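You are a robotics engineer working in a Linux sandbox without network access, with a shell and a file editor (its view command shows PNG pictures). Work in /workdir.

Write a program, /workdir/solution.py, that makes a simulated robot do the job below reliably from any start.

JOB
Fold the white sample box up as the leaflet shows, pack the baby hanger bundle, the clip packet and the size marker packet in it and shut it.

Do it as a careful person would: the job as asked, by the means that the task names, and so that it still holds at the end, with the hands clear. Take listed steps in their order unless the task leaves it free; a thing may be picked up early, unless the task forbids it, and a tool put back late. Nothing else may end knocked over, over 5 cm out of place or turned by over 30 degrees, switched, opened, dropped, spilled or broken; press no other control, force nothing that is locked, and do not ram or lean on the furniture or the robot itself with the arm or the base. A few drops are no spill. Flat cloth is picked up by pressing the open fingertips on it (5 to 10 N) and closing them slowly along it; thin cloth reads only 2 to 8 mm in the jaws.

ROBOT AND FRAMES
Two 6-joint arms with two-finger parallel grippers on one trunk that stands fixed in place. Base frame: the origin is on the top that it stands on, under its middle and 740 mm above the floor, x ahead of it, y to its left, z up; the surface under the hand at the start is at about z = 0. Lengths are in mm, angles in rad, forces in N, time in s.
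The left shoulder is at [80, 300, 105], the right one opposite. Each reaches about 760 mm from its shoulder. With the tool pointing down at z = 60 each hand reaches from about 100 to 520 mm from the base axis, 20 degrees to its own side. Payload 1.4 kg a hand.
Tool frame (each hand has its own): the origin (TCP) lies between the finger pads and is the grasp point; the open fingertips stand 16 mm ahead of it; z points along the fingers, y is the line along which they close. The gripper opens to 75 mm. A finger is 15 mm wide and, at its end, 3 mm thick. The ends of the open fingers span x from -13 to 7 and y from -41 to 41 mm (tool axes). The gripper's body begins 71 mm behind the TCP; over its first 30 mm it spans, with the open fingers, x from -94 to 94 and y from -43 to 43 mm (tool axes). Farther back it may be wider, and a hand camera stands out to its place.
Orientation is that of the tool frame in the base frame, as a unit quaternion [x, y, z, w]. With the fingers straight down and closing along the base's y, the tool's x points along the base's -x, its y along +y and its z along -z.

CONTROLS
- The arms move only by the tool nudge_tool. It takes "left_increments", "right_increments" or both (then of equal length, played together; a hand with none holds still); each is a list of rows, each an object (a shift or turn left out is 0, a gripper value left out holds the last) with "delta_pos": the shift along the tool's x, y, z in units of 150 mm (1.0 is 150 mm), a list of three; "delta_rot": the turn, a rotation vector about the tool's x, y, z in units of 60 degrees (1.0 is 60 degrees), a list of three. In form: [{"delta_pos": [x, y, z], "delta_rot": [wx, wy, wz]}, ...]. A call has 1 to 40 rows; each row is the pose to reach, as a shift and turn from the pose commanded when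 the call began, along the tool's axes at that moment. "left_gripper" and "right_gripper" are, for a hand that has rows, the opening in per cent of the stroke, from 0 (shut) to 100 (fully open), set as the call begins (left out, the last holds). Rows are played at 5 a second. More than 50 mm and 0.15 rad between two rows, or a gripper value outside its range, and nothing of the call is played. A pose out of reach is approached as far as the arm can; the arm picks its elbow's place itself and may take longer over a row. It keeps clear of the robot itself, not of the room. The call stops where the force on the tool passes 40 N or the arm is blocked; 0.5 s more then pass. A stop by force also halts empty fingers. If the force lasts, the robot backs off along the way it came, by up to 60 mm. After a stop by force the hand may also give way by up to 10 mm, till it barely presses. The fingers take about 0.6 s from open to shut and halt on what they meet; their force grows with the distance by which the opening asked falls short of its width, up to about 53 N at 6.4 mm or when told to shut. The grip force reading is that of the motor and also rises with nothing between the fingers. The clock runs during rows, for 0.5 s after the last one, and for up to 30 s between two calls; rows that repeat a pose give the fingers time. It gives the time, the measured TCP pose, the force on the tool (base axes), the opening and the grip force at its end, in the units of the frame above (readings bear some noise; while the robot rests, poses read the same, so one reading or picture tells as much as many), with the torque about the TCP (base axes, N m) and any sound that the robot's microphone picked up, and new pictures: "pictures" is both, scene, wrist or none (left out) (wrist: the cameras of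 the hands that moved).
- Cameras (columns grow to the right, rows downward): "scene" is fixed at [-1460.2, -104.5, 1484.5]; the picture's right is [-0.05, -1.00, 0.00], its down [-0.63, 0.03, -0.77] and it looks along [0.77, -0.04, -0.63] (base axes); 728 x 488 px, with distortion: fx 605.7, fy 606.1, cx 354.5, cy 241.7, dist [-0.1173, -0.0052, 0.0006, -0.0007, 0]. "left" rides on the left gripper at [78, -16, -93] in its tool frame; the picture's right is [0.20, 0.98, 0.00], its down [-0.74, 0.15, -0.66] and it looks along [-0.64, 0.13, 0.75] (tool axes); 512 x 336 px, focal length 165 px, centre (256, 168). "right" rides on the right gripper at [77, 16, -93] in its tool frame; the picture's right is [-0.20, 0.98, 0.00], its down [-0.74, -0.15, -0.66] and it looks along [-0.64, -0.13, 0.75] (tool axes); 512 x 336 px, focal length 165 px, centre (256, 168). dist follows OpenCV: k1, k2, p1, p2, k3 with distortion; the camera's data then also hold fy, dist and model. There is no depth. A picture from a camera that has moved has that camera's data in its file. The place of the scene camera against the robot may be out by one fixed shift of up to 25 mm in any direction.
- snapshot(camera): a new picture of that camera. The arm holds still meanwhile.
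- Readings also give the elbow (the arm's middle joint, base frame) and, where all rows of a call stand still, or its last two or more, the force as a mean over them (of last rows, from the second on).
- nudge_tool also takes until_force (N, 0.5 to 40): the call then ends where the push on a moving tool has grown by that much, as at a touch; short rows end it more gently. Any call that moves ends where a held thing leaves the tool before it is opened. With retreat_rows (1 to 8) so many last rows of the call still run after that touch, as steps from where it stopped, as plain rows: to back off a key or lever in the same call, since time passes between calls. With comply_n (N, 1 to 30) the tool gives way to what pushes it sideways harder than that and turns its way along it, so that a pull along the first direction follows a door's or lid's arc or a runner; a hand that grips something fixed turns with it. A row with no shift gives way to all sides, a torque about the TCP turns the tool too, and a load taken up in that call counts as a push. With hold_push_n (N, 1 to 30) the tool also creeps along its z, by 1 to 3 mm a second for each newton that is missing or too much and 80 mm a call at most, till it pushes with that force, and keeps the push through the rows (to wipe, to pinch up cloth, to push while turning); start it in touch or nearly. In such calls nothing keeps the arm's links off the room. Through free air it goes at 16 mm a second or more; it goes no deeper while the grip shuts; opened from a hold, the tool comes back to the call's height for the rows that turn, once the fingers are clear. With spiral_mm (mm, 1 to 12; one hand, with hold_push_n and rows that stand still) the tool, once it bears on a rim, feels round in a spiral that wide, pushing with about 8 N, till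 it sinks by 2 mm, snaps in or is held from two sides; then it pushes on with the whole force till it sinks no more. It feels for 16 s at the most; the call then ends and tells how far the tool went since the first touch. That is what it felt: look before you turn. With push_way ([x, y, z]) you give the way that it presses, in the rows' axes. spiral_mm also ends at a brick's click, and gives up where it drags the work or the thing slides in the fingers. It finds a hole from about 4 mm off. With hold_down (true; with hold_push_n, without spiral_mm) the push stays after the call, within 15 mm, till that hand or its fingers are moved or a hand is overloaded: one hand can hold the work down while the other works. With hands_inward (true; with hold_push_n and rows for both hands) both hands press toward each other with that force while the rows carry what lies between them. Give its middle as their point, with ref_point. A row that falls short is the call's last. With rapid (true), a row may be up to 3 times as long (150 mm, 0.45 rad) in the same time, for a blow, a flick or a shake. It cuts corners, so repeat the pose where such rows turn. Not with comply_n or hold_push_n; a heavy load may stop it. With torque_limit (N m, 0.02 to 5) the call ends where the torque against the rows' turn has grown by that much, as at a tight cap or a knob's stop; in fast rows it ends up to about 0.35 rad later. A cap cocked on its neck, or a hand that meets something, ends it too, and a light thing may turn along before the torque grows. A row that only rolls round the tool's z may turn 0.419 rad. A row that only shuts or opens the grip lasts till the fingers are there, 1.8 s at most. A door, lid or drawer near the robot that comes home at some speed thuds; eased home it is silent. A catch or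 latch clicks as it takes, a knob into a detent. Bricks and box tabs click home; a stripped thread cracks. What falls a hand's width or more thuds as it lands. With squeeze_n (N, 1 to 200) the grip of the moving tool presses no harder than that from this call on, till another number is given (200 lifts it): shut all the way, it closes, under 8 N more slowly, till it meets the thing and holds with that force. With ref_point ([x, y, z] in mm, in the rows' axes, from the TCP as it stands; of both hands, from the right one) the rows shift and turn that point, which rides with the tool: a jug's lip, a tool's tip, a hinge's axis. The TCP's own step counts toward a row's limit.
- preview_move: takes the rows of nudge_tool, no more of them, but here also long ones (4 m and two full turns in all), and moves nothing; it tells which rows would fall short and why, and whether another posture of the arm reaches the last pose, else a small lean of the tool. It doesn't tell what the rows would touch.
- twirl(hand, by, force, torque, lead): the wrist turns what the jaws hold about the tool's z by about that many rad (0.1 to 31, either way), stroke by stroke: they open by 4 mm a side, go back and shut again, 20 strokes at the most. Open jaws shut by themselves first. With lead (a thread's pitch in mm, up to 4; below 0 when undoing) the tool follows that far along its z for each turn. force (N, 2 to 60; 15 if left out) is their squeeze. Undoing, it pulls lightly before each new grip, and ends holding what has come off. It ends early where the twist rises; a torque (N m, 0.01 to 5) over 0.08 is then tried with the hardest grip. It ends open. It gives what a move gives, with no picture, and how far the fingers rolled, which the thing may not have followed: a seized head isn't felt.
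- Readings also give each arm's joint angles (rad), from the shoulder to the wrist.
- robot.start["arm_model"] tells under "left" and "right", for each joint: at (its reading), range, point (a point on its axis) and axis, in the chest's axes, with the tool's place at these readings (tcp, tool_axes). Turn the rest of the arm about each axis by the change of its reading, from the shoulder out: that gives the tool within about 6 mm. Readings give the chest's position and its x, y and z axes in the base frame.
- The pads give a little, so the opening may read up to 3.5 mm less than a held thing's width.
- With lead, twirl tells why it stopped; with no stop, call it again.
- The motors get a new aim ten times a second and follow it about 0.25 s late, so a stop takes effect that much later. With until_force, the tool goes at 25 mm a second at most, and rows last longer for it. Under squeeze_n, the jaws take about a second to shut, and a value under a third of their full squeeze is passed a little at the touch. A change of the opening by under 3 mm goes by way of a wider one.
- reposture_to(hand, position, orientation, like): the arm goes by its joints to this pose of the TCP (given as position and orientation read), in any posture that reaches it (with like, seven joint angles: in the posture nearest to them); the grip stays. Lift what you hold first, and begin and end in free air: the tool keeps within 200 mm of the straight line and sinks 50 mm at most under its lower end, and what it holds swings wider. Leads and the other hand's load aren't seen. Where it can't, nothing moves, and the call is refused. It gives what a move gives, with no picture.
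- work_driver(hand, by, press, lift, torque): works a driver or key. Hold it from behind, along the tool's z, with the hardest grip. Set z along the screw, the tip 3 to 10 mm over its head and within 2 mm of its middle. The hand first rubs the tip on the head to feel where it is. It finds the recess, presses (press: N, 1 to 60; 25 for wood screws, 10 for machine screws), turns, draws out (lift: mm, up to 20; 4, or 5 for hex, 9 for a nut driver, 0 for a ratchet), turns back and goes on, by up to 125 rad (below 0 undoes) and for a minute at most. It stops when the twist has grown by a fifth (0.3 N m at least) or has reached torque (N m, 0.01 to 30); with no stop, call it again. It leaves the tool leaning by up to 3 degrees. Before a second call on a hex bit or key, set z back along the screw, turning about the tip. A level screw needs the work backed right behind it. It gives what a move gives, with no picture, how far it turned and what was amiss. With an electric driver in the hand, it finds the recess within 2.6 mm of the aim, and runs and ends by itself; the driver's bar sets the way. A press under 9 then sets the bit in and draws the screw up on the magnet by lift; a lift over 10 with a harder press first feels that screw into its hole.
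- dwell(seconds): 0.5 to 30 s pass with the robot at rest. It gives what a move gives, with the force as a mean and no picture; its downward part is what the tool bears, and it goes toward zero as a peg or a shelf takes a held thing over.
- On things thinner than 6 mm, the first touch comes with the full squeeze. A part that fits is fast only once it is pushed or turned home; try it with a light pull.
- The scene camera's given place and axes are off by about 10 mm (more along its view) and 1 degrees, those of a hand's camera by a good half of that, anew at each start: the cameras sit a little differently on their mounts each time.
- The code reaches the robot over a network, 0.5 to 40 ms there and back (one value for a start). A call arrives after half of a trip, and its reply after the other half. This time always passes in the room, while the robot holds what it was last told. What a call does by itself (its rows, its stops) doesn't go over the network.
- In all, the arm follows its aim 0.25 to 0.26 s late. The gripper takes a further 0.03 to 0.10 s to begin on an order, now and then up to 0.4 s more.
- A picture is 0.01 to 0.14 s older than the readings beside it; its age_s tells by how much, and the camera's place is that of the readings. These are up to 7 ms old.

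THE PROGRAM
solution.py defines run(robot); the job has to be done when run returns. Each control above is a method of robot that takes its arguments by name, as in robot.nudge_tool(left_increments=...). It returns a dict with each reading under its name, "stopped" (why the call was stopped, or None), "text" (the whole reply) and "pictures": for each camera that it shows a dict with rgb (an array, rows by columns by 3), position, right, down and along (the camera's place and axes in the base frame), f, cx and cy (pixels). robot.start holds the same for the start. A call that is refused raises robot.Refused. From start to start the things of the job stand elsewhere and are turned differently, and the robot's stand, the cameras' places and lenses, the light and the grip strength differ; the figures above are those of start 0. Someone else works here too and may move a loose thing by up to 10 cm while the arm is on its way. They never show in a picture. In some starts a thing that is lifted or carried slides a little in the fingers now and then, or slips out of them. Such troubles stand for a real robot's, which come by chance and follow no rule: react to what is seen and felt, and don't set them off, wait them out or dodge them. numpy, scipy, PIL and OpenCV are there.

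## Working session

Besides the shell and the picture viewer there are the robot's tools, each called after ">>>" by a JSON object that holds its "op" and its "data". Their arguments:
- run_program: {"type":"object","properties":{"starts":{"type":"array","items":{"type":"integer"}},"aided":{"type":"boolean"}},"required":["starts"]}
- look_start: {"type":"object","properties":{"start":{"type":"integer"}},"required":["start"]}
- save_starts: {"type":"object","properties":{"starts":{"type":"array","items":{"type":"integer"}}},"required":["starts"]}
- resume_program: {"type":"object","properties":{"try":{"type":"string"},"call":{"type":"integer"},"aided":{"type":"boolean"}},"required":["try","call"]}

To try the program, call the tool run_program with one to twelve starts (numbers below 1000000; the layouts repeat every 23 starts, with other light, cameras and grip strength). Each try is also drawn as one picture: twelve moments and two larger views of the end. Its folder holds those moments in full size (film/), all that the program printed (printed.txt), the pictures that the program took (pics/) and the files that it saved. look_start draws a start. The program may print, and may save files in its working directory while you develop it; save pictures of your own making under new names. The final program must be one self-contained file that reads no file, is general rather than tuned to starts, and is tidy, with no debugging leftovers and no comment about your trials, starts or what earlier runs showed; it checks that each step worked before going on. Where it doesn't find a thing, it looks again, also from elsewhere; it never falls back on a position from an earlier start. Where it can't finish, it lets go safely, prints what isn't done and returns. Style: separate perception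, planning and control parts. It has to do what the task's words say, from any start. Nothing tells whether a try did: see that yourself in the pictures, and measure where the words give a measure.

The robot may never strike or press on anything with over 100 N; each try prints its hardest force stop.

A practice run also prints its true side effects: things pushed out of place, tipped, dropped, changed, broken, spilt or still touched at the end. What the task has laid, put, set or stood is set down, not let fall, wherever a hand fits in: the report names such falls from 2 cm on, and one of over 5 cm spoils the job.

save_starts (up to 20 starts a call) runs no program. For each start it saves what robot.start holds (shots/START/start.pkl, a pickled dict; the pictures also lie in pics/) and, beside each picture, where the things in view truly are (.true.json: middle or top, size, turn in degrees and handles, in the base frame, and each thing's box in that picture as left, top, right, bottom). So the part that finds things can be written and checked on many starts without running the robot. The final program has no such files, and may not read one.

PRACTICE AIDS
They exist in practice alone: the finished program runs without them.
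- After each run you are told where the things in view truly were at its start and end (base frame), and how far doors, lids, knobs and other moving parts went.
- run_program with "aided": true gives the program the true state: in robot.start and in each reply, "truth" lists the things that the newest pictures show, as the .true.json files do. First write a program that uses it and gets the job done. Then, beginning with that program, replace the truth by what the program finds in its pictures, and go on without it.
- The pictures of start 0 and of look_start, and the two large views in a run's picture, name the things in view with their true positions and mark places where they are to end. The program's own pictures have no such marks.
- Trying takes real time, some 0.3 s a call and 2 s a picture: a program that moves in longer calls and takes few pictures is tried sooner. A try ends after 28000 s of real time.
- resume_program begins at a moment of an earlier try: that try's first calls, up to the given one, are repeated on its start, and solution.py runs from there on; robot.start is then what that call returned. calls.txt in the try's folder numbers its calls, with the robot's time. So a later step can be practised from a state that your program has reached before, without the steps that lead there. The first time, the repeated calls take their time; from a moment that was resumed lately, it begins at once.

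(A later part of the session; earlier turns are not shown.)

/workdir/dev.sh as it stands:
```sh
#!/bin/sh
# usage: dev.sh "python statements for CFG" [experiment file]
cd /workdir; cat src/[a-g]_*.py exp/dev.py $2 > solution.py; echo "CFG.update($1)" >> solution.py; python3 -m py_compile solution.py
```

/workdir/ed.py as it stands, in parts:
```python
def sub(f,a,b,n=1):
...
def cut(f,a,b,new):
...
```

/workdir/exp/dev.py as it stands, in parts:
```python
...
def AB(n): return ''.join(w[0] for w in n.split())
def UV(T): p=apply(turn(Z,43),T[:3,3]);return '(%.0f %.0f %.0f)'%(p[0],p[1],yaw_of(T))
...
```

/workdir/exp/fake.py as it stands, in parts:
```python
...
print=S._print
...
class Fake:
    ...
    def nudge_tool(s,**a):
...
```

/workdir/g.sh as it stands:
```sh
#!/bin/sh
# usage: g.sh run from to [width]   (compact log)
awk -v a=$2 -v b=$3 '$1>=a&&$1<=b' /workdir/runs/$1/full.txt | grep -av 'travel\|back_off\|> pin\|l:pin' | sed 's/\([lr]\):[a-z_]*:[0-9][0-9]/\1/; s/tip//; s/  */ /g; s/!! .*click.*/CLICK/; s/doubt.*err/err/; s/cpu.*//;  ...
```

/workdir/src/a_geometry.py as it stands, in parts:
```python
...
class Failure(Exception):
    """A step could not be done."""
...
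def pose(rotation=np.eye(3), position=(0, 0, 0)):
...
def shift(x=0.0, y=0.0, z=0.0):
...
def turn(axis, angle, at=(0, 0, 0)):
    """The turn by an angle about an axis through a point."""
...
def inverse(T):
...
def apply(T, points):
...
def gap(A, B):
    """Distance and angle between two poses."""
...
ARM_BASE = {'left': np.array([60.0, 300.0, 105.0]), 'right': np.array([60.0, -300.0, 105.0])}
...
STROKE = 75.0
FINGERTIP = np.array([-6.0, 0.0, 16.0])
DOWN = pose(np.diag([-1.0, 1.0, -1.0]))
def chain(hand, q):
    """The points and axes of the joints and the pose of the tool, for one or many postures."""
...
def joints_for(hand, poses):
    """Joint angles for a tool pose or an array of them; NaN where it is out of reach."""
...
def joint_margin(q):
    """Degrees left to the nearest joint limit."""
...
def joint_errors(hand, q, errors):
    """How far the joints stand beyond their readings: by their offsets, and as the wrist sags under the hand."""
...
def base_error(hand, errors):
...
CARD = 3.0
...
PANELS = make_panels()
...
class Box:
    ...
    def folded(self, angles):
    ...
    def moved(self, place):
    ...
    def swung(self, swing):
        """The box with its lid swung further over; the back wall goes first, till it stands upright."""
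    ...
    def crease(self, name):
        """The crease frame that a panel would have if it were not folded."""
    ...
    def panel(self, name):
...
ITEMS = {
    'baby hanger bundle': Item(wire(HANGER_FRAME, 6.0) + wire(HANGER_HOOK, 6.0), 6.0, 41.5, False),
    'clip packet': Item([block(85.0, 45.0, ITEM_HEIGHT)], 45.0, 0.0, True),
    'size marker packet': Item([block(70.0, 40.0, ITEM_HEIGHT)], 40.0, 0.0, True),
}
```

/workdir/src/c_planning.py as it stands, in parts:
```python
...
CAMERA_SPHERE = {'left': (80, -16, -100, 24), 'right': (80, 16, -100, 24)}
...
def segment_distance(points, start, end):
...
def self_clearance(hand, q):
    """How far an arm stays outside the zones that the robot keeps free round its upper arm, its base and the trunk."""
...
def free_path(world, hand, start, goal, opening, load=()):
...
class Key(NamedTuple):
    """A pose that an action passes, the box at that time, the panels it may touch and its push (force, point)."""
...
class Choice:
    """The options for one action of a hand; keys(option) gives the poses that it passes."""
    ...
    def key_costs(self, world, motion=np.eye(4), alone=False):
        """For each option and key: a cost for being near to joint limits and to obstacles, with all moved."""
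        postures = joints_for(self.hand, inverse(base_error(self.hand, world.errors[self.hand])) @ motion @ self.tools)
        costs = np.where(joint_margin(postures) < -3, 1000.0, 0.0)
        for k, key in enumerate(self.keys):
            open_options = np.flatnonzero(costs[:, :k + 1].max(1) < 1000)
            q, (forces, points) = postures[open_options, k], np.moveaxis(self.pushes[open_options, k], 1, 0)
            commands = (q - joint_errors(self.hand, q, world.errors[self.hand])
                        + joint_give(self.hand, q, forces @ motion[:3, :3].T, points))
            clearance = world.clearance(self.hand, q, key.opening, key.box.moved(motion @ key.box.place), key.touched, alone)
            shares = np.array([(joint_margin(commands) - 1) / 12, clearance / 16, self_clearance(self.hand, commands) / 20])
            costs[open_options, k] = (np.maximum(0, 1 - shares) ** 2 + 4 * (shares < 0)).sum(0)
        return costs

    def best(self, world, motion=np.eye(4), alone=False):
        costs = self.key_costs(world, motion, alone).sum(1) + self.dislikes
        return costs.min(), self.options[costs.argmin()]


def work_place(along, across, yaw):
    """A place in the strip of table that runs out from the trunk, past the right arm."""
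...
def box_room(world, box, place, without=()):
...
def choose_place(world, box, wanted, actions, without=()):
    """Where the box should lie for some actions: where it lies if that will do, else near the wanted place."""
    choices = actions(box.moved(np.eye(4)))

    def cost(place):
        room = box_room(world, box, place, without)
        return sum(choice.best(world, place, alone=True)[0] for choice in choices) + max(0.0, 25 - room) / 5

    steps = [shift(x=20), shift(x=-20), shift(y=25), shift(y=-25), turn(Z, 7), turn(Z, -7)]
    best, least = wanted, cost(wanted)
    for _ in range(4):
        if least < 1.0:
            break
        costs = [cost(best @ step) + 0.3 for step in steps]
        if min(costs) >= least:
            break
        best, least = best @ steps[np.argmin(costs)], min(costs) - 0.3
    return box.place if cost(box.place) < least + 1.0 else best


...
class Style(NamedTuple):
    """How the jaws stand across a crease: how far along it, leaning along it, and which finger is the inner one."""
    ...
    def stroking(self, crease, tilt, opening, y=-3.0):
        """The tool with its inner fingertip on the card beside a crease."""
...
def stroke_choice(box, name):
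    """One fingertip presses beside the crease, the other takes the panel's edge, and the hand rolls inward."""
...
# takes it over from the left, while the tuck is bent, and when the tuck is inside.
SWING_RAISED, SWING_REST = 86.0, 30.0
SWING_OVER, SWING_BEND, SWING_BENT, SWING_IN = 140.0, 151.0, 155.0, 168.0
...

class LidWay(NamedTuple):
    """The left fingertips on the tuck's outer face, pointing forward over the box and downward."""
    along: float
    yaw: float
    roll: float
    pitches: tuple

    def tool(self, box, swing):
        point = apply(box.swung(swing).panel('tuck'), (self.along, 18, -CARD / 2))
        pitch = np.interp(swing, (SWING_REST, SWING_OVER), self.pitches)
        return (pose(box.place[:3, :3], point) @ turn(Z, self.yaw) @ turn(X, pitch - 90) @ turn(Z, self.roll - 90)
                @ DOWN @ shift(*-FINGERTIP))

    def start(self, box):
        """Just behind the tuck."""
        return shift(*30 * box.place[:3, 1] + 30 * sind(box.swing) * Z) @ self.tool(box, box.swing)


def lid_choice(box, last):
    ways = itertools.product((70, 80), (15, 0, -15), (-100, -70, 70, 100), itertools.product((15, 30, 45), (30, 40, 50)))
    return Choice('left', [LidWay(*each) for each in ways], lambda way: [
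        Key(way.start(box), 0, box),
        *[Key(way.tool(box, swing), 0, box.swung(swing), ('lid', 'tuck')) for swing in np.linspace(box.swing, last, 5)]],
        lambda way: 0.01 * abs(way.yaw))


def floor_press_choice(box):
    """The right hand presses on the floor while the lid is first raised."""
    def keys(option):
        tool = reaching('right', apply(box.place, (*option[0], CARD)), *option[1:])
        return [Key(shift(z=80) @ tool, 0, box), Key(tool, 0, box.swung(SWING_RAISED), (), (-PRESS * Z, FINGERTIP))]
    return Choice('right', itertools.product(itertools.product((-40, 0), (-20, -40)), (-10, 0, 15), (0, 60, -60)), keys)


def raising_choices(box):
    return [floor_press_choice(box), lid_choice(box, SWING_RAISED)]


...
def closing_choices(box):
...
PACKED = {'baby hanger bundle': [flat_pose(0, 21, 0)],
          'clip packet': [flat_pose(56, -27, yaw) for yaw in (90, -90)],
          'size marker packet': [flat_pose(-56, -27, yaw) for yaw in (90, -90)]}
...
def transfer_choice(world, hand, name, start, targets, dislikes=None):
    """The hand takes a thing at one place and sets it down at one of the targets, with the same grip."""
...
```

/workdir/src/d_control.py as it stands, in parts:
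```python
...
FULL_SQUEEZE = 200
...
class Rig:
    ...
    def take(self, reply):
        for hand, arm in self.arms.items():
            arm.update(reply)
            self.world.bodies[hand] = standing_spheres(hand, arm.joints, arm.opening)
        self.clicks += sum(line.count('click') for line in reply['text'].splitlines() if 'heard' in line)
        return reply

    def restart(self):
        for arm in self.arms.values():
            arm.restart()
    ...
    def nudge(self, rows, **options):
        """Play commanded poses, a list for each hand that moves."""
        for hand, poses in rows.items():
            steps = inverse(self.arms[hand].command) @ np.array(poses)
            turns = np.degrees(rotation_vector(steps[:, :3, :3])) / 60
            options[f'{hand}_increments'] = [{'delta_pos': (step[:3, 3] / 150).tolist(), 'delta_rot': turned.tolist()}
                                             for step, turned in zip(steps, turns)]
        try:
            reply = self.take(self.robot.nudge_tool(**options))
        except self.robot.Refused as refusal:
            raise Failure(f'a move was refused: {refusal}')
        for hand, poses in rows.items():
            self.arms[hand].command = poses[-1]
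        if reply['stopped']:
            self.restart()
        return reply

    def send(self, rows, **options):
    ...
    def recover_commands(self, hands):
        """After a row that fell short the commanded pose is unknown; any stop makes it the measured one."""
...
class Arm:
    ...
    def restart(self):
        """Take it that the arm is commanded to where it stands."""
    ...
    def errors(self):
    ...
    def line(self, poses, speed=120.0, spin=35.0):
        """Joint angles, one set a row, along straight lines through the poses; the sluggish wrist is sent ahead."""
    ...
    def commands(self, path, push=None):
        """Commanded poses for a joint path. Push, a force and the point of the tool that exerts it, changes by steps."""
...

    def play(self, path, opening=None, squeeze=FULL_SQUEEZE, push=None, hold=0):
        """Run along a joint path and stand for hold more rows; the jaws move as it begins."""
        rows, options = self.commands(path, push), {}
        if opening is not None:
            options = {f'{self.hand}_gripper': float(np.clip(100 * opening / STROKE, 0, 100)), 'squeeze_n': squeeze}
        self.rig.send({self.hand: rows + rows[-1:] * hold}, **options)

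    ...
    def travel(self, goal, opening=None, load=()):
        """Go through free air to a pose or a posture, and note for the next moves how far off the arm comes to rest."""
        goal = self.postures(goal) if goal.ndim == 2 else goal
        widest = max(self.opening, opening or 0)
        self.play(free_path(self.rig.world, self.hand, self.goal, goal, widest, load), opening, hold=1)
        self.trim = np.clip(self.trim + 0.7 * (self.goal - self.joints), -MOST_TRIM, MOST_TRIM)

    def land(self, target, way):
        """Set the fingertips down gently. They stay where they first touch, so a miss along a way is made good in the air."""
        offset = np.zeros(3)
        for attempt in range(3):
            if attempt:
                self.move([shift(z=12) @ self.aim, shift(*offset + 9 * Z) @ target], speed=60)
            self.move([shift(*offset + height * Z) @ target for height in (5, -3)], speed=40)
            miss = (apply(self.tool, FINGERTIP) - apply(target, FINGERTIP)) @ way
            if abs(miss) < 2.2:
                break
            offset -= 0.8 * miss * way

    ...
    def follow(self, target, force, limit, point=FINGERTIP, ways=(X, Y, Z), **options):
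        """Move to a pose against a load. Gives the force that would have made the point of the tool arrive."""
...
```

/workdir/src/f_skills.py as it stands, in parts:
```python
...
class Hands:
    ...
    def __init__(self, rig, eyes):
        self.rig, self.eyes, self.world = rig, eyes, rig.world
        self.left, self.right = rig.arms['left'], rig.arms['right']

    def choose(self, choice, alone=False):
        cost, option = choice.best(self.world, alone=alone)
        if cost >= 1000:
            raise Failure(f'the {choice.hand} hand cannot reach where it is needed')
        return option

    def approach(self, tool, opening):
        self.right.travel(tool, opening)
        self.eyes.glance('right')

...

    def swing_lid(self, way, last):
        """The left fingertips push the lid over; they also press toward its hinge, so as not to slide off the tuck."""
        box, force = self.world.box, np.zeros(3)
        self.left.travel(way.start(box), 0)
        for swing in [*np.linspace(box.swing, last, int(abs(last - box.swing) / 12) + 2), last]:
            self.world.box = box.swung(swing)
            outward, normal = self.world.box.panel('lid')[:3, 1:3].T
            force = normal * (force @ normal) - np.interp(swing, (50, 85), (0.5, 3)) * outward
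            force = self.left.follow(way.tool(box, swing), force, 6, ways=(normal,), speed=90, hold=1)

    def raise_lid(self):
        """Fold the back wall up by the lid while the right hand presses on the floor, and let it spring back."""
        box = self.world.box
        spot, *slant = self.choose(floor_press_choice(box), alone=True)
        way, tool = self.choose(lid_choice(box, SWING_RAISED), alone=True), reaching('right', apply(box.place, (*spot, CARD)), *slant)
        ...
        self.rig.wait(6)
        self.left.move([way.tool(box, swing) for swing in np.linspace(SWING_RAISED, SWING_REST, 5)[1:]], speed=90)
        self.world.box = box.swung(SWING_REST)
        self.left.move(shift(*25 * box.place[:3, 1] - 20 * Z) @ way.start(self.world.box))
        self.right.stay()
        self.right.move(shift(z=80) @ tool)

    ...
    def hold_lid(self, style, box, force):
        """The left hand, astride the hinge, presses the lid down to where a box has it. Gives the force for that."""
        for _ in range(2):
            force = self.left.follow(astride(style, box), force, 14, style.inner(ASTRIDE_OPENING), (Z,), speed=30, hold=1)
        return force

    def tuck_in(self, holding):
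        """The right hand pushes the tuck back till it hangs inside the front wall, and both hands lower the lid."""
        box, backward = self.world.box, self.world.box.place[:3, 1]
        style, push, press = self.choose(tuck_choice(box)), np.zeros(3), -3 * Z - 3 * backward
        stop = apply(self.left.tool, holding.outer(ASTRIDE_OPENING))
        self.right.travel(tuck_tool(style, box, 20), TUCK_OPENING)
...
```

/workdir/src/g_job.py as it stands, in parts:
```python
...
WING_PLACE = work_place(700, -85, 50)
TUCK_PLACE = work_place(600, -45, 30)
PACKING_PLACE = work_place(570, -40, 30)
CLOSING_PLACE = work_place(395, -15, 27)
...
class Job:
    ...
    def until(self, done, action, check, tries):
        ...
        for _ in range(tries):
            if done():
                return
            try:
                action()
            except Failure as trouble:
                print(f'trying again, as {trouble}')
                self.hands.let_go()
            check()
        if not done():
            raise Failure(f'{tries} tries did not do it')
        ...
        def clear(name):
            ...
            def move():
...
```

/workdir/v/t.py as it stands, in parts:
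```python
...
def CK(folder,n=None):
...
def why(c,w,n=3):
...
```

```bash
cd /workdir && cat ed.py && python3 - <<'E'
from ed import *
sub('d',"""        self.clicks += sum(line.count('click') for line in reply['text'].splitlines() if 'heard' in line)
        return reply
""","""        self.clicks += sum(line.count('click') for line in reply['text'].splitlines() if 'heard' in line)
        if reply['stopped']:
            self.restart()
        return reply
""")
sub('d',"""            reply = self.take(self.robot.nudge_tool(**options))
""","""            reply = self.robot.nudge_tool(**options)
""")
sub('d',"""            self.arms[hand].command = poses[-1]
        if reply['stopped']:
            self.restart()
        return reply
""","""            self.arms[hand].command = poses[-1]
        return self.take(reply)
""")
sub('d',"""        widest = max(self.opening, opening or 0)
        self.play(free_path(self.rig.world, self.hand, self.goal, goal, widest, load), opening, hold=1)
        self.trim =""","""        for _ in range(2):
            widest = max(self.opening, opening or 0)
            self.play(free_path(self.rig.world, self.hand, self.goal, goal, widest, load), opening, hold=1)
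            if gap(self.tool, self.aim)[0] < 22:
                break
            self.rig.recover_commands([self.hand])
        else:
            raise Failure(f'the {self.hand} hand does not get to where it is sent')
        self.trim =""")
sub('d',"""    def play(self, path, opening=None, squeeze=FULL_SQUEEZE, push=None, hold=0):
        \"\"\"Run along a joint path and stand for hold more rows; the jaws move as it begins.\"\"\"
        rows, options = self.commands(path, push), {}
        if opening is not None:
            options = {f'{self.hand}_gripper': float(np.clip(100 * opening / STROKE, 0, 100)), 'squeeze_n': squeeze}
""","""    def play(self, path, opening=None, squeeze=None, push=None, hold=0):
        \"\"\"Run along a joint path and stand for hold more rows; the jaws move as it begins.\"\"\"
        rows, options = self.commands(path, push), {}
        if opening is not None:
            options[f'{self.hand}_gripper'] = float(np.clip(100 * opening / STROKE, 0, 100))
        if options or squeeze:
            options['squeeze_n'] = squeeze or FULL_SQUEEZE
""")
E
grep -a "travel" runs/068_start{1,3,4,6,15,20,13,17,0}/full.txt | grep -ao ' e\[[^]]*\]' | tr -d 'e[]' | awk '{d=sqrt($1*$1+$2*$2+$3*$3); h[int(d/3)*3]++} END{for(k in h) print k,h[k]}' | sort -n | tr '\n' ';'; echo; grep -a -B6 -A3 "short by" runs/068_start13/full.txt | head -30 | cut -c1-200
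```

```text
def sub(f,a,b,n=1):
    f=__import__('glob').glob('/workdir/src/'+f+'_*.py')[0] if len(f)==1 else f
    s=open(f).read();assert s.count(a)>=1,(f,a);assert n!=1 or s.count(a)==1,(f,a,s.count(a));open(f,'w').write(s.replace(a,b))
def cut(f,a,b,new):
    f=__import__('glob').glob('/workdir/src/'+f+'_*.py')[0] if len(f)==1 else f
    s=open(f).read();assert s.count(a)==1,(f,a,s.count(a));i=s.index(a);j=s.index(b,i+1) if b else len(s);open(f,'w').write(s[:i]+new+s[j:])
0 452;3 413;6 99;9 24;12 5;15 3;
531  > bend_ear right back ear
531    choice 1.8 EarWay(lean=76, flip=0, askew=12, end=150.0)
532   r:travel:2015 tip[126 136 74] e[2 2 3]1d F[1 0 2] g51.8 
535   r:bend_ear:2389 tip[123 137 30] e[-1 3 1]0d F[1 -1 3] g51.8 
536   r:bend_ear:2390 tip[113 136 29] e[3 2 -1]1d F[5 -2 -1] g1.9 (546 -32 53) t1 iw=91 rs=90 rlw=1 rbe=-2
537   r:pinch:2233 tip[113 136 29] e[3 2 -1]1d F[5 -1 0] g1.9 
538   !! right hand out of reach, approached as far as the arm can: row 5 (row 5: the arm would meet the other arm; short by 6.0 mm and 0.105 rad)
539   !! right hand out of reach, approached as far as the arm can: row 1 (row 1: the arm would meet the other arm; short by 12.0 mm and 0.0 rad)
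540   r:bend_ear:2392 tip[101 138 29] e[0 0 0]0d F[0 0 1] g2.2 (548 -28 53) rs=91 rbe=10
540 trying again, as a move fell short
540  > back_off right
--
838    read [835, 838] agree 0.87/268 doubt x0.7 y0.6 w0.1 t0.6 err(-2.6 -1.0 -0.5) fw90-12 wt86+3 iw93-3 rlw88+3 cpu1.2
838 BAD look err(-2.6 -1.0 -0.5) fw90-12 wt86+3 iw93-3 rlw88+3
838  > stroke tuck
838    choice 2.6 Style(along=-55, lean=15, flip=0)
839   r:travel:2015 tip[-55 356 33] e[-1 -1 0]1d F[3 -1 -1] g75.1 
842   r:roll_up:2307 tip[-56 358 33] e[-1 1 0]0d F[2 -2 0] g68.6 
843   !! right hand out of reach, approached as far as the arm can: row 2 (row 2: the arm would meet the robot's body; short by 5.0 mm and 0.017 rad)
844   r:land:2024 tip[-52 355 23] e[0 0 0]0d F[0 -1 0] g68.6 
844 trying again, as a move fell short
844  > back_off right
--
851    read [848, 851] agree 0.77/294 doubt x0.8 y0.6 w0.1 t1.4 err(-2.2 -1.2 -0.5) fw90-11 wt86+3 iw93-3 rlw88+3 cpu0.5
851 BAD look err(-2.2 -1.2 -0.5) fw90-11 wt86+3 iw93-3 rlw88+3
851  > stroke tuck
851    choice 2.5 Style(along=-55, lean=15, flip=0)
852   r:travel:2015 tip[-53 355 31] e[1 -2 -2]1d F[3 -2 -1] g74.7 
855   r:roll_up:2307 tip[-55 357 33] e[-1 1 -1]0d F[4 -1 0] g68.8 
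856   !! right hand out of reach, approached as far as the arm can: row 2 (row 2: the arm would meet the robot's body; short by 6.0 mm and 0.017 rad)
```

```bash
cd /workdir && ./dev.sh "last=12" && cat v/h.py - > v/t.py <<'E'
w,ck=CK('068_start13',851)
box=w.box;c=stroke_choice(box,'tuck');print(UV(box.place),box.angles['tuck']);why(c,w,4)
st=Style(-55,15,0);cr=box.crease('tuck')
for z in (30,22,10,0):
    T=shift(z=z)@st.stroking(cr,0,68);q=joints_for('right',inverse(base_error('right',w.errors['right']))@T);q=q-joint_errors('right',q,w.errors['right'])
    points,_,tool=chain('right',q)
    marks = np.array([(*CAMERA_SPHERE['right'][:3], 72, 92), (-94, 0, -88, 124, 135), (0, 0, -88, 104, 115),(0, 40, 0, 80, 92), (0, -40, 0, 80, 92)], float)
    pl=apply(tool,marks[:,:3])
    print(z,np.degrees(q).round(),self_clearance('right',q).round(),'arm',segment_distance(pl,points[1],points[2]).round(),'base',segment_distance(pl,ARM_BASE['right']-150*Z,ARM_BASE['right']).round(),'trunk',np.hypot(*pl[:,:2].T).round(),'tcp',tool[:3,3].round(),'wrist',points[4].round())
E
OPENBLAS_NUM_THREADS=1 python3 v/t.py; grep -ah "short by" runs/0[56]*/full.txt | sed 's/.*!! //; s/out of reach.*row [0-9]*://; s/short by.*//' | sort | uniq -c; ./g.sh 068_start13 815 838
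```

```text
(653 -58 37) 10.983041564004246
Style(along=-55, lean=15, flip=0) cost [0.7 0.1 0.8 0.7] margin [28. 17. -1. 12.]
    q [ -3.  34. 114.  89.  28. -65.] clear [17, 14, 4, 64] own [-13.  19.  40.   4.]
Style(along=0, lean=0, flip=0) cost [0.3 0.  5.3 0. ] margin [38. 25.  3. 22.]
    q [ -4.  33. 111.  85.  40. -61.] clear [26, 21, 0, 83] own [10. 32. 59. 26.]
Style(along=55, lean=-15, flip=0) cost [0.2 0.3 6.2 0. ] margin [38. 39. 13. 36.]
    q [ -4.  30. 111.  75.  53. -51.] clear [18, 11, -5, 56] own [37. 52. 69. 50.]
Style(along=28, lean=-15, flip=0) cost [7.2 0.  0.6 0. ] margin [33. 38. 12. 34.]
    q [ -7.  28. 116.  76.  51. -56.] clear [23, 18, 7, 74] own [10. 28. 54. 28.]
30 [ 31.  -3. 130.  69.  -3.  -6.] -10.0 arm [ 62. 224. 136. 123. 138.] base [101. 244. 157. 129. 145.] trunk [289. 321. 301. 262. 342.] tcp [ 179. -244.   50.] wrist [ 248. -188.  197.]
22 [ 31.  -2. 131.  66.  -3.  -6.] -11.0 arm [ 61. 224. 135. 127. 141.] base [ 96. 244. 156. 129. 145.] trunk [289. 320. 301. 262. 342.] tcp [ 179. -244.   42.] wrist [ 248. -188.  189.]
10 [ 31.  -1. 133.  63.  -3.  -6.] -12.0 arm [ 60. 225. 135. 133. 146.] base [ 90. 244. 155. 129. 145.] trunk [289. 320. 301. 262. 342.] tcp [ 179. -243.   30.] wrist [ 247. -188.  177.]
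0 [ 31.   0. 134.  61.  -3.  -6.] -13.0 arm [ 59. 226. 135. 139. 152.] base [ 86. 244. 155. 129. 145.] trunk [289. 320. 301. 262. 342.] tcp [ 179. -243.   20.] wrist [ 247. -188.  167.]
      2 left hand  the arm would meet the other arm; 
      9 left hand  the arm would meet the robot's body; 
      2 right hand  joint 4 at its end (1 is at the shoulder); 
      1 right hand  the arm can't take that pose from this posture; 
      8 right hand  the arm would meet the other arm; 
      7 right hand  the arm would meet the robot's body; 
818 r07 [-5 357 20] e[-5 0 -3]0d F[0 0 0] g62.2 
819 r24 [-1 348 3] e[-1 -2 4]0d F[1 -1 12] g61.7 
820 r91 [-1 350 2] e[-2 -1 1]1d F[0 -3 18] g61.7 
821 r91 [-1 349 2] e[-2 -1 0]0d F[-1 2 18] g61.7 
822 r14 [-2 346 2] e[-2 1 0]0d F[0 3 19] g55.9 (650 -55 38)
823 r18 [-2 342 14] e[-2 0 0]1d F[-1 3 21] g48.2 t=30
825 r29 [-1 345 16] e[-2 2 2]2d F[-1 4 3] g44.5 (650 -56 38)
826 r32 [0 357 28] e[-1 2 2]1d F[1 -2 -1] g75.2 (652 -56 38) t=11
827 r34 [-3 358 24] e[-3 0 -2]1d F[3 -1 2] g75.2 
828 r07 [-1 356 24] e[-1 -2 -2]1d F[3 -1 1] g69.9 
829 r24 [-1 353 3] e[-1 -2 5]0d F[2 -3 13] g69.9 
830 r23 [-1 355 9] e[-1 -3 -1]1d F[-1 -3 -4] g69.9 
831 r24 [0 355 4] e[0 0 0]0d F[1 -1 2] g69.8 
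831 trying again, as a move was stopped in row 2 (right hand): the force on the tool passed its limit at 
835 read [835] agree 0.88/158 err(-2.6 0.4 -0.5) fw90-12 wt86+3 iw93-3 rlw88+3 
838 read [835, 838] agree 0.87/268 err(-2.6 -1.0 -0.5) fw90-12 wt86+3 iw93-3 rlw88+3 
838 BAD look err(-2.6 -1.0 -0.5) fw90-12 wt86+3 iw93-3 rlw88+3
838 > stroke tuck
838 choice 2.6 S(-55, 15, 0)
```

```bash
cd /workdir && python3 - <<'E'
from ed import *
sub('d',"""            self.move([shift(*offset + height * Z) @ target for height in (5, -3)], speed=40)""",
"""            self.move([shift(*offset + height * Z) @ target for height in (5, 1, -3)], speed=40)""")
sub('c',"""            shares = np.array([(joint_margin(commands) - 1) / 12, clearance / 16, self_clearance(self.hand, commands) / 20])
""","""            own = self_clearance(self.hand, np.array([commands, q])).min(0)
            shares = np.array([(joint_margin(commands) - 1) / 12, clearance / 16, own / 20])
""")
sub('c',"""    def best(self, world, motion=np.eye(4), alone=False):
        costs = self.key_costs(world, motion, alone).sum(1) + self.dislikes
""","""    def best(self, world, motion=np.eye(4), alone=False, shunned=()):
        costs = self.key_costs(world, motion, alone).sum(1) + self.dislikes
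        if shunned:
            costs += [1.5 * shunned.count(repr(option)) for option in self.options]
""")
sub('c',"""    choices = actions(box.moved(np.eye(4)))

    def cost(place):
        room = box_room(world, box, place, without)
        return sum(choice.best(world, place, alone=True)[0] for choice in choices) + max(0.0, 25 - room) / 5
""","""    choices = actions(box.moved(wanted))

    def cost(place):
        motion, room = place @ inverse(wanted), box_room(world, box, place, without)
        return sum(choice.best(world, motion, alone=True)[0] for choice in choices) + max(0.0, 25 - room) / 5
""")
cut('c','class LidWay(NamedTuple)','def floor_press_choice','''class LidWay(NamedTuple):
    """The left fingers behind the lid, pointing forward over the box and downward. Open, they take the tuck's outer
    face with the pad of the lower one; shut, they push on the back of the lid."""
    along: float
    yaw: float
    roll: float
    pitches: tuple
    opening: float

    @property
    def tip(self):
        return FINGERTIP + np.sign(self.roll) * self.opening / 2 * Y

    def tool(self, box, swing, off=0.0):
        """With off, the fingertip is that far behind and below where it touches."""
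        box, pitch = box.swung(swing), np.interp(swing, (SWING_REST, SWING_OVER), self.pitches)
        if self.opening:
            point = apply(box.panel('tuck'), (self.along, 15, -CARD / 2)) + off * box.place[:3, 1]
        else:
            point = apply(box.panel('lid'), (self.along, PANELS['lid'].length - 28 + off, -CARD / 2 - 0.7 * off))
        return (pose(box.place[:3, :3], point) @ turn(Z, self.yaw) @ turn(X, pitch - 90) @ turn(Z, self.roll - 90)
                @ DOWN @ shift(*-self.tip))


def lid_choice(box, last):
    """A lid that lies flat can only be taken by its tuck."""
    if last == SWING_RAISED:
        ways = itertools.product((40, 60, 75), (15, 0, -15), (-100, -80, 80, 100), ((35, 45), (45, 45), (50, 40)), [70.0])
    else:
        ways = itertools.product((60, 75), (0, -15, -30), (-100, -80, 80, 100), ((20, 25), (30, 25), (30, 35)), [0.0])
    return Choice('left', [LidWay(*each) for each in ways], lambda way: [
        Key(way.tool(box, box.swing, 32), way.opening, box, ('lid', 'tuck')),
        *[Key(way.tool(box, swing), way.opening, box.swung(swing), ('lid', 'tuck')) for swing in np.linspace(box.swing, last, 5)]],
        lambda way: 0.01 * abs(way.yaw) + 0.003 * way.along)


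''')
sub('c',"SWING_RAISED, SWING_REST = 86.0, 30.0","SWING_RAISED, SWING_REST = 80.0, 30.0")
sub('f',"""        self.left, self.right = rig.arms['left'], rig.arms['right']

    def choose(self, choice, alone=False):
        cost, option = choice.best(self.world, alone=alone)
        if cost >= 1000:
            raise Failure(f'the {choice.hand} hand cannot reach where it is needed')
        return option
""","""        self.left, self.right = rig.arms['left'], rig.arms['right']
        self.chosen, self.shunned = None, []

    def choose(self, choice, alone=False):
        \"\"\"The best way to do an action; the last way chosen before a trouble is shunned for a while.\"\"\"
        cost, option = choice.best(self.world, alone=alone, shunned=self.shunned)
        if cost >= 1000:
            raise Failure(f'the {choice.hand} hand cannot reach where it is needed')
        self.chosen = repr(option)
        return option
""")
sub('g',"""            if done():
                return
            try:
                action()
            except Failure as trouble:
                print(f'trying again, as {trouble}')
""","""            if done():
                return
            try:
                action()
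                self.hands.shunned.clear()
            except Failure as trouble:
                print(f'trying again, as {trouble}')
                self.hands.shunned.append(self.hands.chosen)
""")
cut('f','    def swing_lid(self','    def raise_lid','''    def swing_lid(self, way, last):
        """The left hand pushes the lid over; on the tuck it also presses toward the hinge, so as not to slide off."""
        box, force = self.world.box, np.zeros(3)
        self.left.travel(way.tool(box, box.swing, 32), way.opening)
        for swing in [*np.linspace(box.swing, last, int(abs(last - box.swing) / 12) + 2), last]:
            self.world.box = box.swung(swing)
            outward, normal = self.world.box.panel('lid')[:3, 1:3].T
            force = normal * (force @ normal) - 2.0 * bool(way.opening) * outward
            force = self.left.follow(way.tool(box, swing), force, 6, way.tip, (normal,), speed=90, hold=1)

''')
sub('f',"""        self.left.move([way.tool(box, swing) for swing in np.linspace(SWING_RAISED, SWING_REST, 5)[1:]], speed=90)
        self.world.box = box.swung(SWING_REST)
        self.left.move(shift(*25 * box.place[:3, 1] - 20 * Z) @ way.start(self.world.box))
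""","""        self.left.move([way.tool(box, swing) for swing in np.linspace(SWING_RAISED, SWING_REST - 5, 5)[1:]], speed=90)
        self.world.box = box.swung(SWING_REST)
        self.left.move(way.tool(box, SWING_REST - 5, 75), speed=70)
""")
E
./dev.sh "last=12" && cat v/h.py - > v/t.py <<'E'
w,ck=CK('068_start20',845)
box=w.box;print(UV(box.place),{AB(k):round(v) for k,v in box.angles.items()})
for P in (box.place,PACKING_PLACE):
    b=box.moved(P)
    why(lid_choice(b,SWING_RAISED),w,2);why(floor_press_choice(b),w,1)
print(UV(choose_place(w,box.moved(TUCK_PLACE@shift(y=-80)),PACKING_PLACE,raising_choices)))
b=box.moved(CLOSING_PLACE).swung(30)
for c in closing_choices(b): print(c.best(w,alone=True))
why(lid_choice(b,SWING_OVER),w,2)
print(UV(choose_place(w,box.swung(30),CLOSING_PLACE,closing_choices)))
b=box.moved(TUCK_PLACE).folded({'tuck':0})
why(stroke_choice(b,'tuck'),w,2)
print(UV(choose_place(w,b.moved(WING_PLACE),TUCK_PLACE,lambda box: [stroke_choice(box, 'tuck')])))
E
OPENBLAS_NUM_THREADS=1 python3 v/t.py
```

```text
(548 -33 36) {'fw': 89, 'wt': 86, 'iw': 89, 'bw': 0, 'l': 0, 't': 73, 'ls': 89, 'llw': 90, 'lfe': 90, 'lbe': 84, 'rs': 92, 'rlw': 92, 'rfe': 90, 'rbe': 83}
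LidWay(along=40, yaw=0, roll=80, pitches=(35, 45), opening=70.0) cost [   0.    0.    0.    0.    0. 1000.] margin [ 29.  30.  30.  31.  32. -90.]
    q [-63.  nan  nan  nan   6. -85.] clear [25, 25, 51, 52, 51] own [36. 57. 61. 69. 77. nan]
LidWay(along=40, yaw=0, roll=100, pitches=(35, 45), opening=70.0) cost [   0.    0.    0.    0.    0. 1000.] margin [ 10.  11.  11.  12.  13. -90.]
    q [ -61.   nan   nan   nan    5. -105.] clear [22, 22, 45, 53, 50] own [26. 47. 69. 76. 82. nan]
((-40, -40), 15, 60) cost [0. 0.] margin [34. 52.]
    q [-20.   6. 105.  54.  -2. -54.] clear [67, 17] own [154. 114.]
LidWay(along=40, yaw=0, roll=-100, pitches=(35, 45), opening=70.0) cost [   0.    0.    0.    0.    0. 1000.] margin [ 27.  26.  25.  25.  24. -90.]
    q [-68.  nan  nan  nan   6.  95.] clear [22, 22, 66, 65, 65] own [28. 35. 38. 45. 53. nan]
LidWay(along=40, yaw=0, roll=80, pitches=(35, 45), opening=70.0) cost [   0.    0.    0.    0.    0. 1000.] margin [ 36.  38.  38.  38.  23. -90.]
    q [-60.  nan  nan  nan   0. -80.] clear [25, 25, 51, 52, 51] own [51. 74. 93. 93. 93. nan]
((-40, -40), 15, 60) cost [0. 0.] margin [34. 51.]
    q [-23.   9. 101.  54.  -2. -54.] clear [66, 17] own [164. 125.]
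(564 -59 30)
(np.float64(0.42), Style(along=-60, lean=30, flip=1))
(np.float64(6.925469989042983), LidWay(along=60, yaw=0, roll=-80, pitches=(30, 25), opening=0.0))
(np.float64(0.132605465093044), (20, 0))
(np.float64(0.02), Style(along=10, lean=0, flip=0))
(np.float64(0.27623863278791466), Style(along=-20, lean=20, flip=1))
(np.float64(0.0), Style(along=0, lean=0, flip=1))
LidWay(along=60, yaw=0, roll=-80, pitches=(30, 35), opening=0.0) cost [6.4 0.4 0.  0.  0.  0. ] margin [15. 21. 43. 42. 41. 41.]
    q [-80. -37. 160.  -1.  15.  71.] clear [55, 34, 36, 40, 44, 44] own [-12.   6.  36.  49.  55.  58.]
LidWay(along=60, yaw=0, roll=-80, pitches=(30, 25), opening=0.0) cost [6.4 0.4 0.  0.  0.  0. ] margin [15. 21. 43. 42. 41. 40.]
    q [-80. -37. 160.  -1.  15.  71.] clear [55, 34, 36, 41, 45, 35] own [-12.   6.  36.  48.  54.  57.]
(395 -15 34)
Style(along=-28, lean=0, flip=0) cost [0.  0.  0.4 0. ] margin [37. 35. 17. 22.]
    q [  4.  24. 122.  71.  51. -45.] clear [26, 21, 8, 78] own [50. 24. 30. 39.]
Style(along=28, lean=-15, flip=0) cost [0.  0.  0.6 0. ] margin [44. 42. 28. 36.]
    q [  4.  19. 125.  51.  60. -27.] clear [23, 18, 7, 73] own [73. 54. 57. 65.]
(594 -64 30)
```

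```bash
cd /workdir && cat v/h.py - > v/t.py <<'E'
w,ck=CK('068_start20',845)
box=w.box
def lc(box,last,ways):
    return Choice('left', [LidWay(*each) for each in ways], lambda way: [
        Key(way.tool(box, box.swing, 32), way.opening, box, ('lid', 'tuck')),
        *[Key(way.tool(box, swing), way.opening, box.swung(swing), ('lid', 'tuck')) for swing in np.linspace(box.swing, last, 5)]],
        lambda way: 0.01 * abs(way.yaw) + 0.003 * way.along)
for u,v,y in((570,-40,30),(540,-40,30),(510,-30,30),(480,-30,30),(450,-20,30)):
    b=box.moved(work_place(u,v,y));print(u,'room %.0f'%box_room(w,b,b.place,ITEMS),'floor %.1f'%floor_press_choice(b).best(w,alone=True)[0],end=' ')
    for ps in((45,45),(45,20),(45,0),(40,-10)):
        c=lc(b,84,list(itertools.product((40,60,75),(15,0,-15),(-100,-80,80,100),[ps],[64.])));r=c.best(w,alone=True);print('|',ps,'%.1f'%r[0],r[1][:3],end='')
    print()
    w.box=b.swung(30)
    print('    pack',[round(transfer_choice(w,'right',n,work_place(130,60,y0),[b.place@shift(z=3)@p for p in PACKED[n]]).best(w,alone=True)[0],1) for n in ITEMS for y0 in(0,90,180,270)])
for u,v,y in((395,-15,27),(410,-15,27),(425,-15,27),(440,-20,27),(455,-20,27)):
    b=box.moved(work_place(u,v,y)).swung(30);print(u,[round(c.best(w,alone=True)[0],1) for c in closing_choices(b)],lid_choice(b,SWING_OVER).best(w,alone=True)[1])
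E
OPENBLAS_NUM_THREADS=1 python3 v/t.py | sed 's/np.float64//g; s/[()]//g'
```

```text
570 room 16 floor 0.0 | 45, 45 2000.1 40, 0, -100| 45, 20 1000.1 40, 0, -100| 45, 0 1000.1 40, 0, -100| 40, -10 0.1 40, 0, -100
    pack [0.3, 6.3, 0.3, 2000.0, 0.6, 0.5, 0.6, 0.5, 0.3, 0.2, 0.3, 0.2]
540 room 23 floor 0.0 | 45, 45 1000.4 40, -15, -100| 45, 20 1000.1 40, 0, -100| 45, 0 0.1 40, 0, -100| 40, -10 0.1 40, 0, -100
    pack [0.3, 6.2, 0.4, 2000.0, 0.6, 0.4, 0.6, 0.4, 0.3, 0.2, 0.3, 0.2]
510 room 22 floor 0.0 | 45, 45 1000.1 40, 0, -100| 45, 20 0.3 40, -15, -100| 45, 0 0.1 40, 0, -100| 40, -10 0.1 40, 0, -100
    pack [0.3, 6.2, 9.7, 2000.0, 0.6, 1.3, 0.6, 1.3, 0.4, 1.3, 0.4, 1.3]
480 room 30 floor 0.0 | 45, 45 1000.1 40, 0, -80| 45, 20 0.1 40, 0, -80| 45, 0 0.1 40, 0, -80| 40, -10 0.1 40, 0, -80
    pack [0.3, 14.6, 10.1, 2000.0, 11.9, 7.7, 11.9, 7.7, 7.4, 7.5, 7.4, 7.5]
450 room 26 floor 0.0 | 45, 45 1.9 40, -15, -100| 45, 20 0.1 40, 0, -80| 45, 0 0.1 40, 0, -80| 40, -10 0.4 60, 15, -80
    pack [1.8, 21.1, 16.1, 2000.0, 15.4, 8.8, 15.4, 8.8, 15.6, 8.7, 15.6, 8.7]
395 [0.4, 6.9, 0.1, 0.0, 0.3, 0.0] LidWayalong=60, yaw=0, roll=-80, pitches=30, 25, opening=0.0
410 [0.4, 5.9, 0.1, 0.0, 0.3, 0.0] LidWayalong=60, yaw=0, roll=-80, pitches=30, 25, opening=0.0
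425 [0.4, 1.1, 0.1, 0.0, 0.4, 0.0] LidWayalong=60, yaw=0, roll=-80, pitches=30, 25, opening=0.0
440 [0.4, 0.5, 0.1, 0.0, 0.5, 0.0] LidWayalong=60, yaw=0, roll=-80, pitches=30, 25, opening=0.0
455 [0.6, 0.2, 0.1, 0.0, 0.8, 0.0] LidWayalong=60, yaw=0, roll=-80, pitches=30, 25, opening=0.0
```

```bash
cd /workdir && for k in 8 13 15 19; do echo "-- $k"; grep -a -A400 "== 11" v/fake$k/full.txt | grep -a ">\|choice\|check\|trying" | grep -av "rest\|back_off" | head -7 | cut -c1-170; done; cat v/h.py - > v/t.py <<'E'
w,ck=CK('068_start20',845)
box=w.box
for u,v,y in((470,-25,27),(490,-25,27),(510,-30,30),(535,-35,30)):
    b=box.moved(work_place(u,v,y)).swung(30);print(u,[round(c.best(w,alone=True)[0],1) for c in closing_choices(b)],lid_choice(b,SWING_OVER).best(w,alone=True)[1])
E
OPENBLAS_NUM_THREADS=1 python3 v/t.py | sed 's/np.float64//g; s/[()]//g'
```

```text
-- 8
431    choice 2000.0 (Style(along=0, lean=0, flip=0), 0)
431    choice 0.0 (Style(along=0, lean=0, flip=0), 7)
431    choice 2000.0 (Style(along=0, lean=0, flip=1), 7)
432  > transfer left baby hanger bundle  
432    choice 0.0 (Style(along=0, lean=0, flip=0), 7)
441    choice 1000.1 (Style(along=0, lean=-12, flip=1), 0)
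441    choice 0.1 (Style(along=0, lean=0, flip=0), 7)
-- 13
432    choice 19.1 (Style(along=0, lean=0, flip=0), 0)
432    choice 0.0 (Style(along=0, lean=0, flip=1), 2)
432    choice 30.9 (Style(along=0, lean=0, flip=0), 6)
433  > transfer left baby hanger bundle  
433    choice 0.0 (Style(along=0, lean=0, flip=1), 2)
442    choice 13.3 (Style(along=0, lean=-12, flip=0), 0)
442    choice 0.0 (Style(along=0, lean=0, flip=1), 2)
-- 15
427    choice 2000.0 (Style(along=0, lean=0, flip=0), 0)
427    choice 0.0 (Style(along=0, lean=0, flip=0), 9)
427    choice 0.3 (Style(along=0, lean=25, flip=1), 9)
428  > transfer left baby hanger bundle  
428    choice 0.0 (Style(along=0, lean=0, flip=0), 9)
437    choice 1000.1 (Style(along=0, lean=-12, flip=1), 0)
437    choice 0.0 (Style(along=0, lean=0, flip=0), 9)
-- 19
431    choice 1000.1 (Style(along=0, lean=-12, flip=1), 0)
431    choice 0.1 (Style(along=0, lean=0, flip=0), 8)
431    choice 2.1 (Style(along=0, lean=0, flip=1), 7)
432  > transfer left baby hanger bundle  
432    choice 0.1 (Style(along=0, lean=0, flip=0), 8)
441    choice 1000.1 (Style(along=0, lean=-12, flip=1), 0)
441    choice 0.1 (Style(along=0, lean=0, flip=0), 8)
470 [0.9, 0.2, 0.1, 0.1, 1.3, 0.0] LidWayalong=60, yaw=0, roll=-80, pitches=30, 25, opening=0.0
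490 [1.4, 0.5, 0.1, 2000.0, 2.1, 0.0] LidWayalong=60, yaw=0, roll=-100, pitches=30, 25, opening=0.0
510 [1.6, 1000.2, 0.1, 2000.0, 2.6, 0.0] LidWayalong=60, yaw=0, roll=-100, pitches=30, 25, opening=0.0
535 [1000.6, 1000.4, 0.1, 2000.0, 8.0, 0.0] LidWayalong=60, yaw=0, roll=-100, pitches=20, 25, opening=0.0
```

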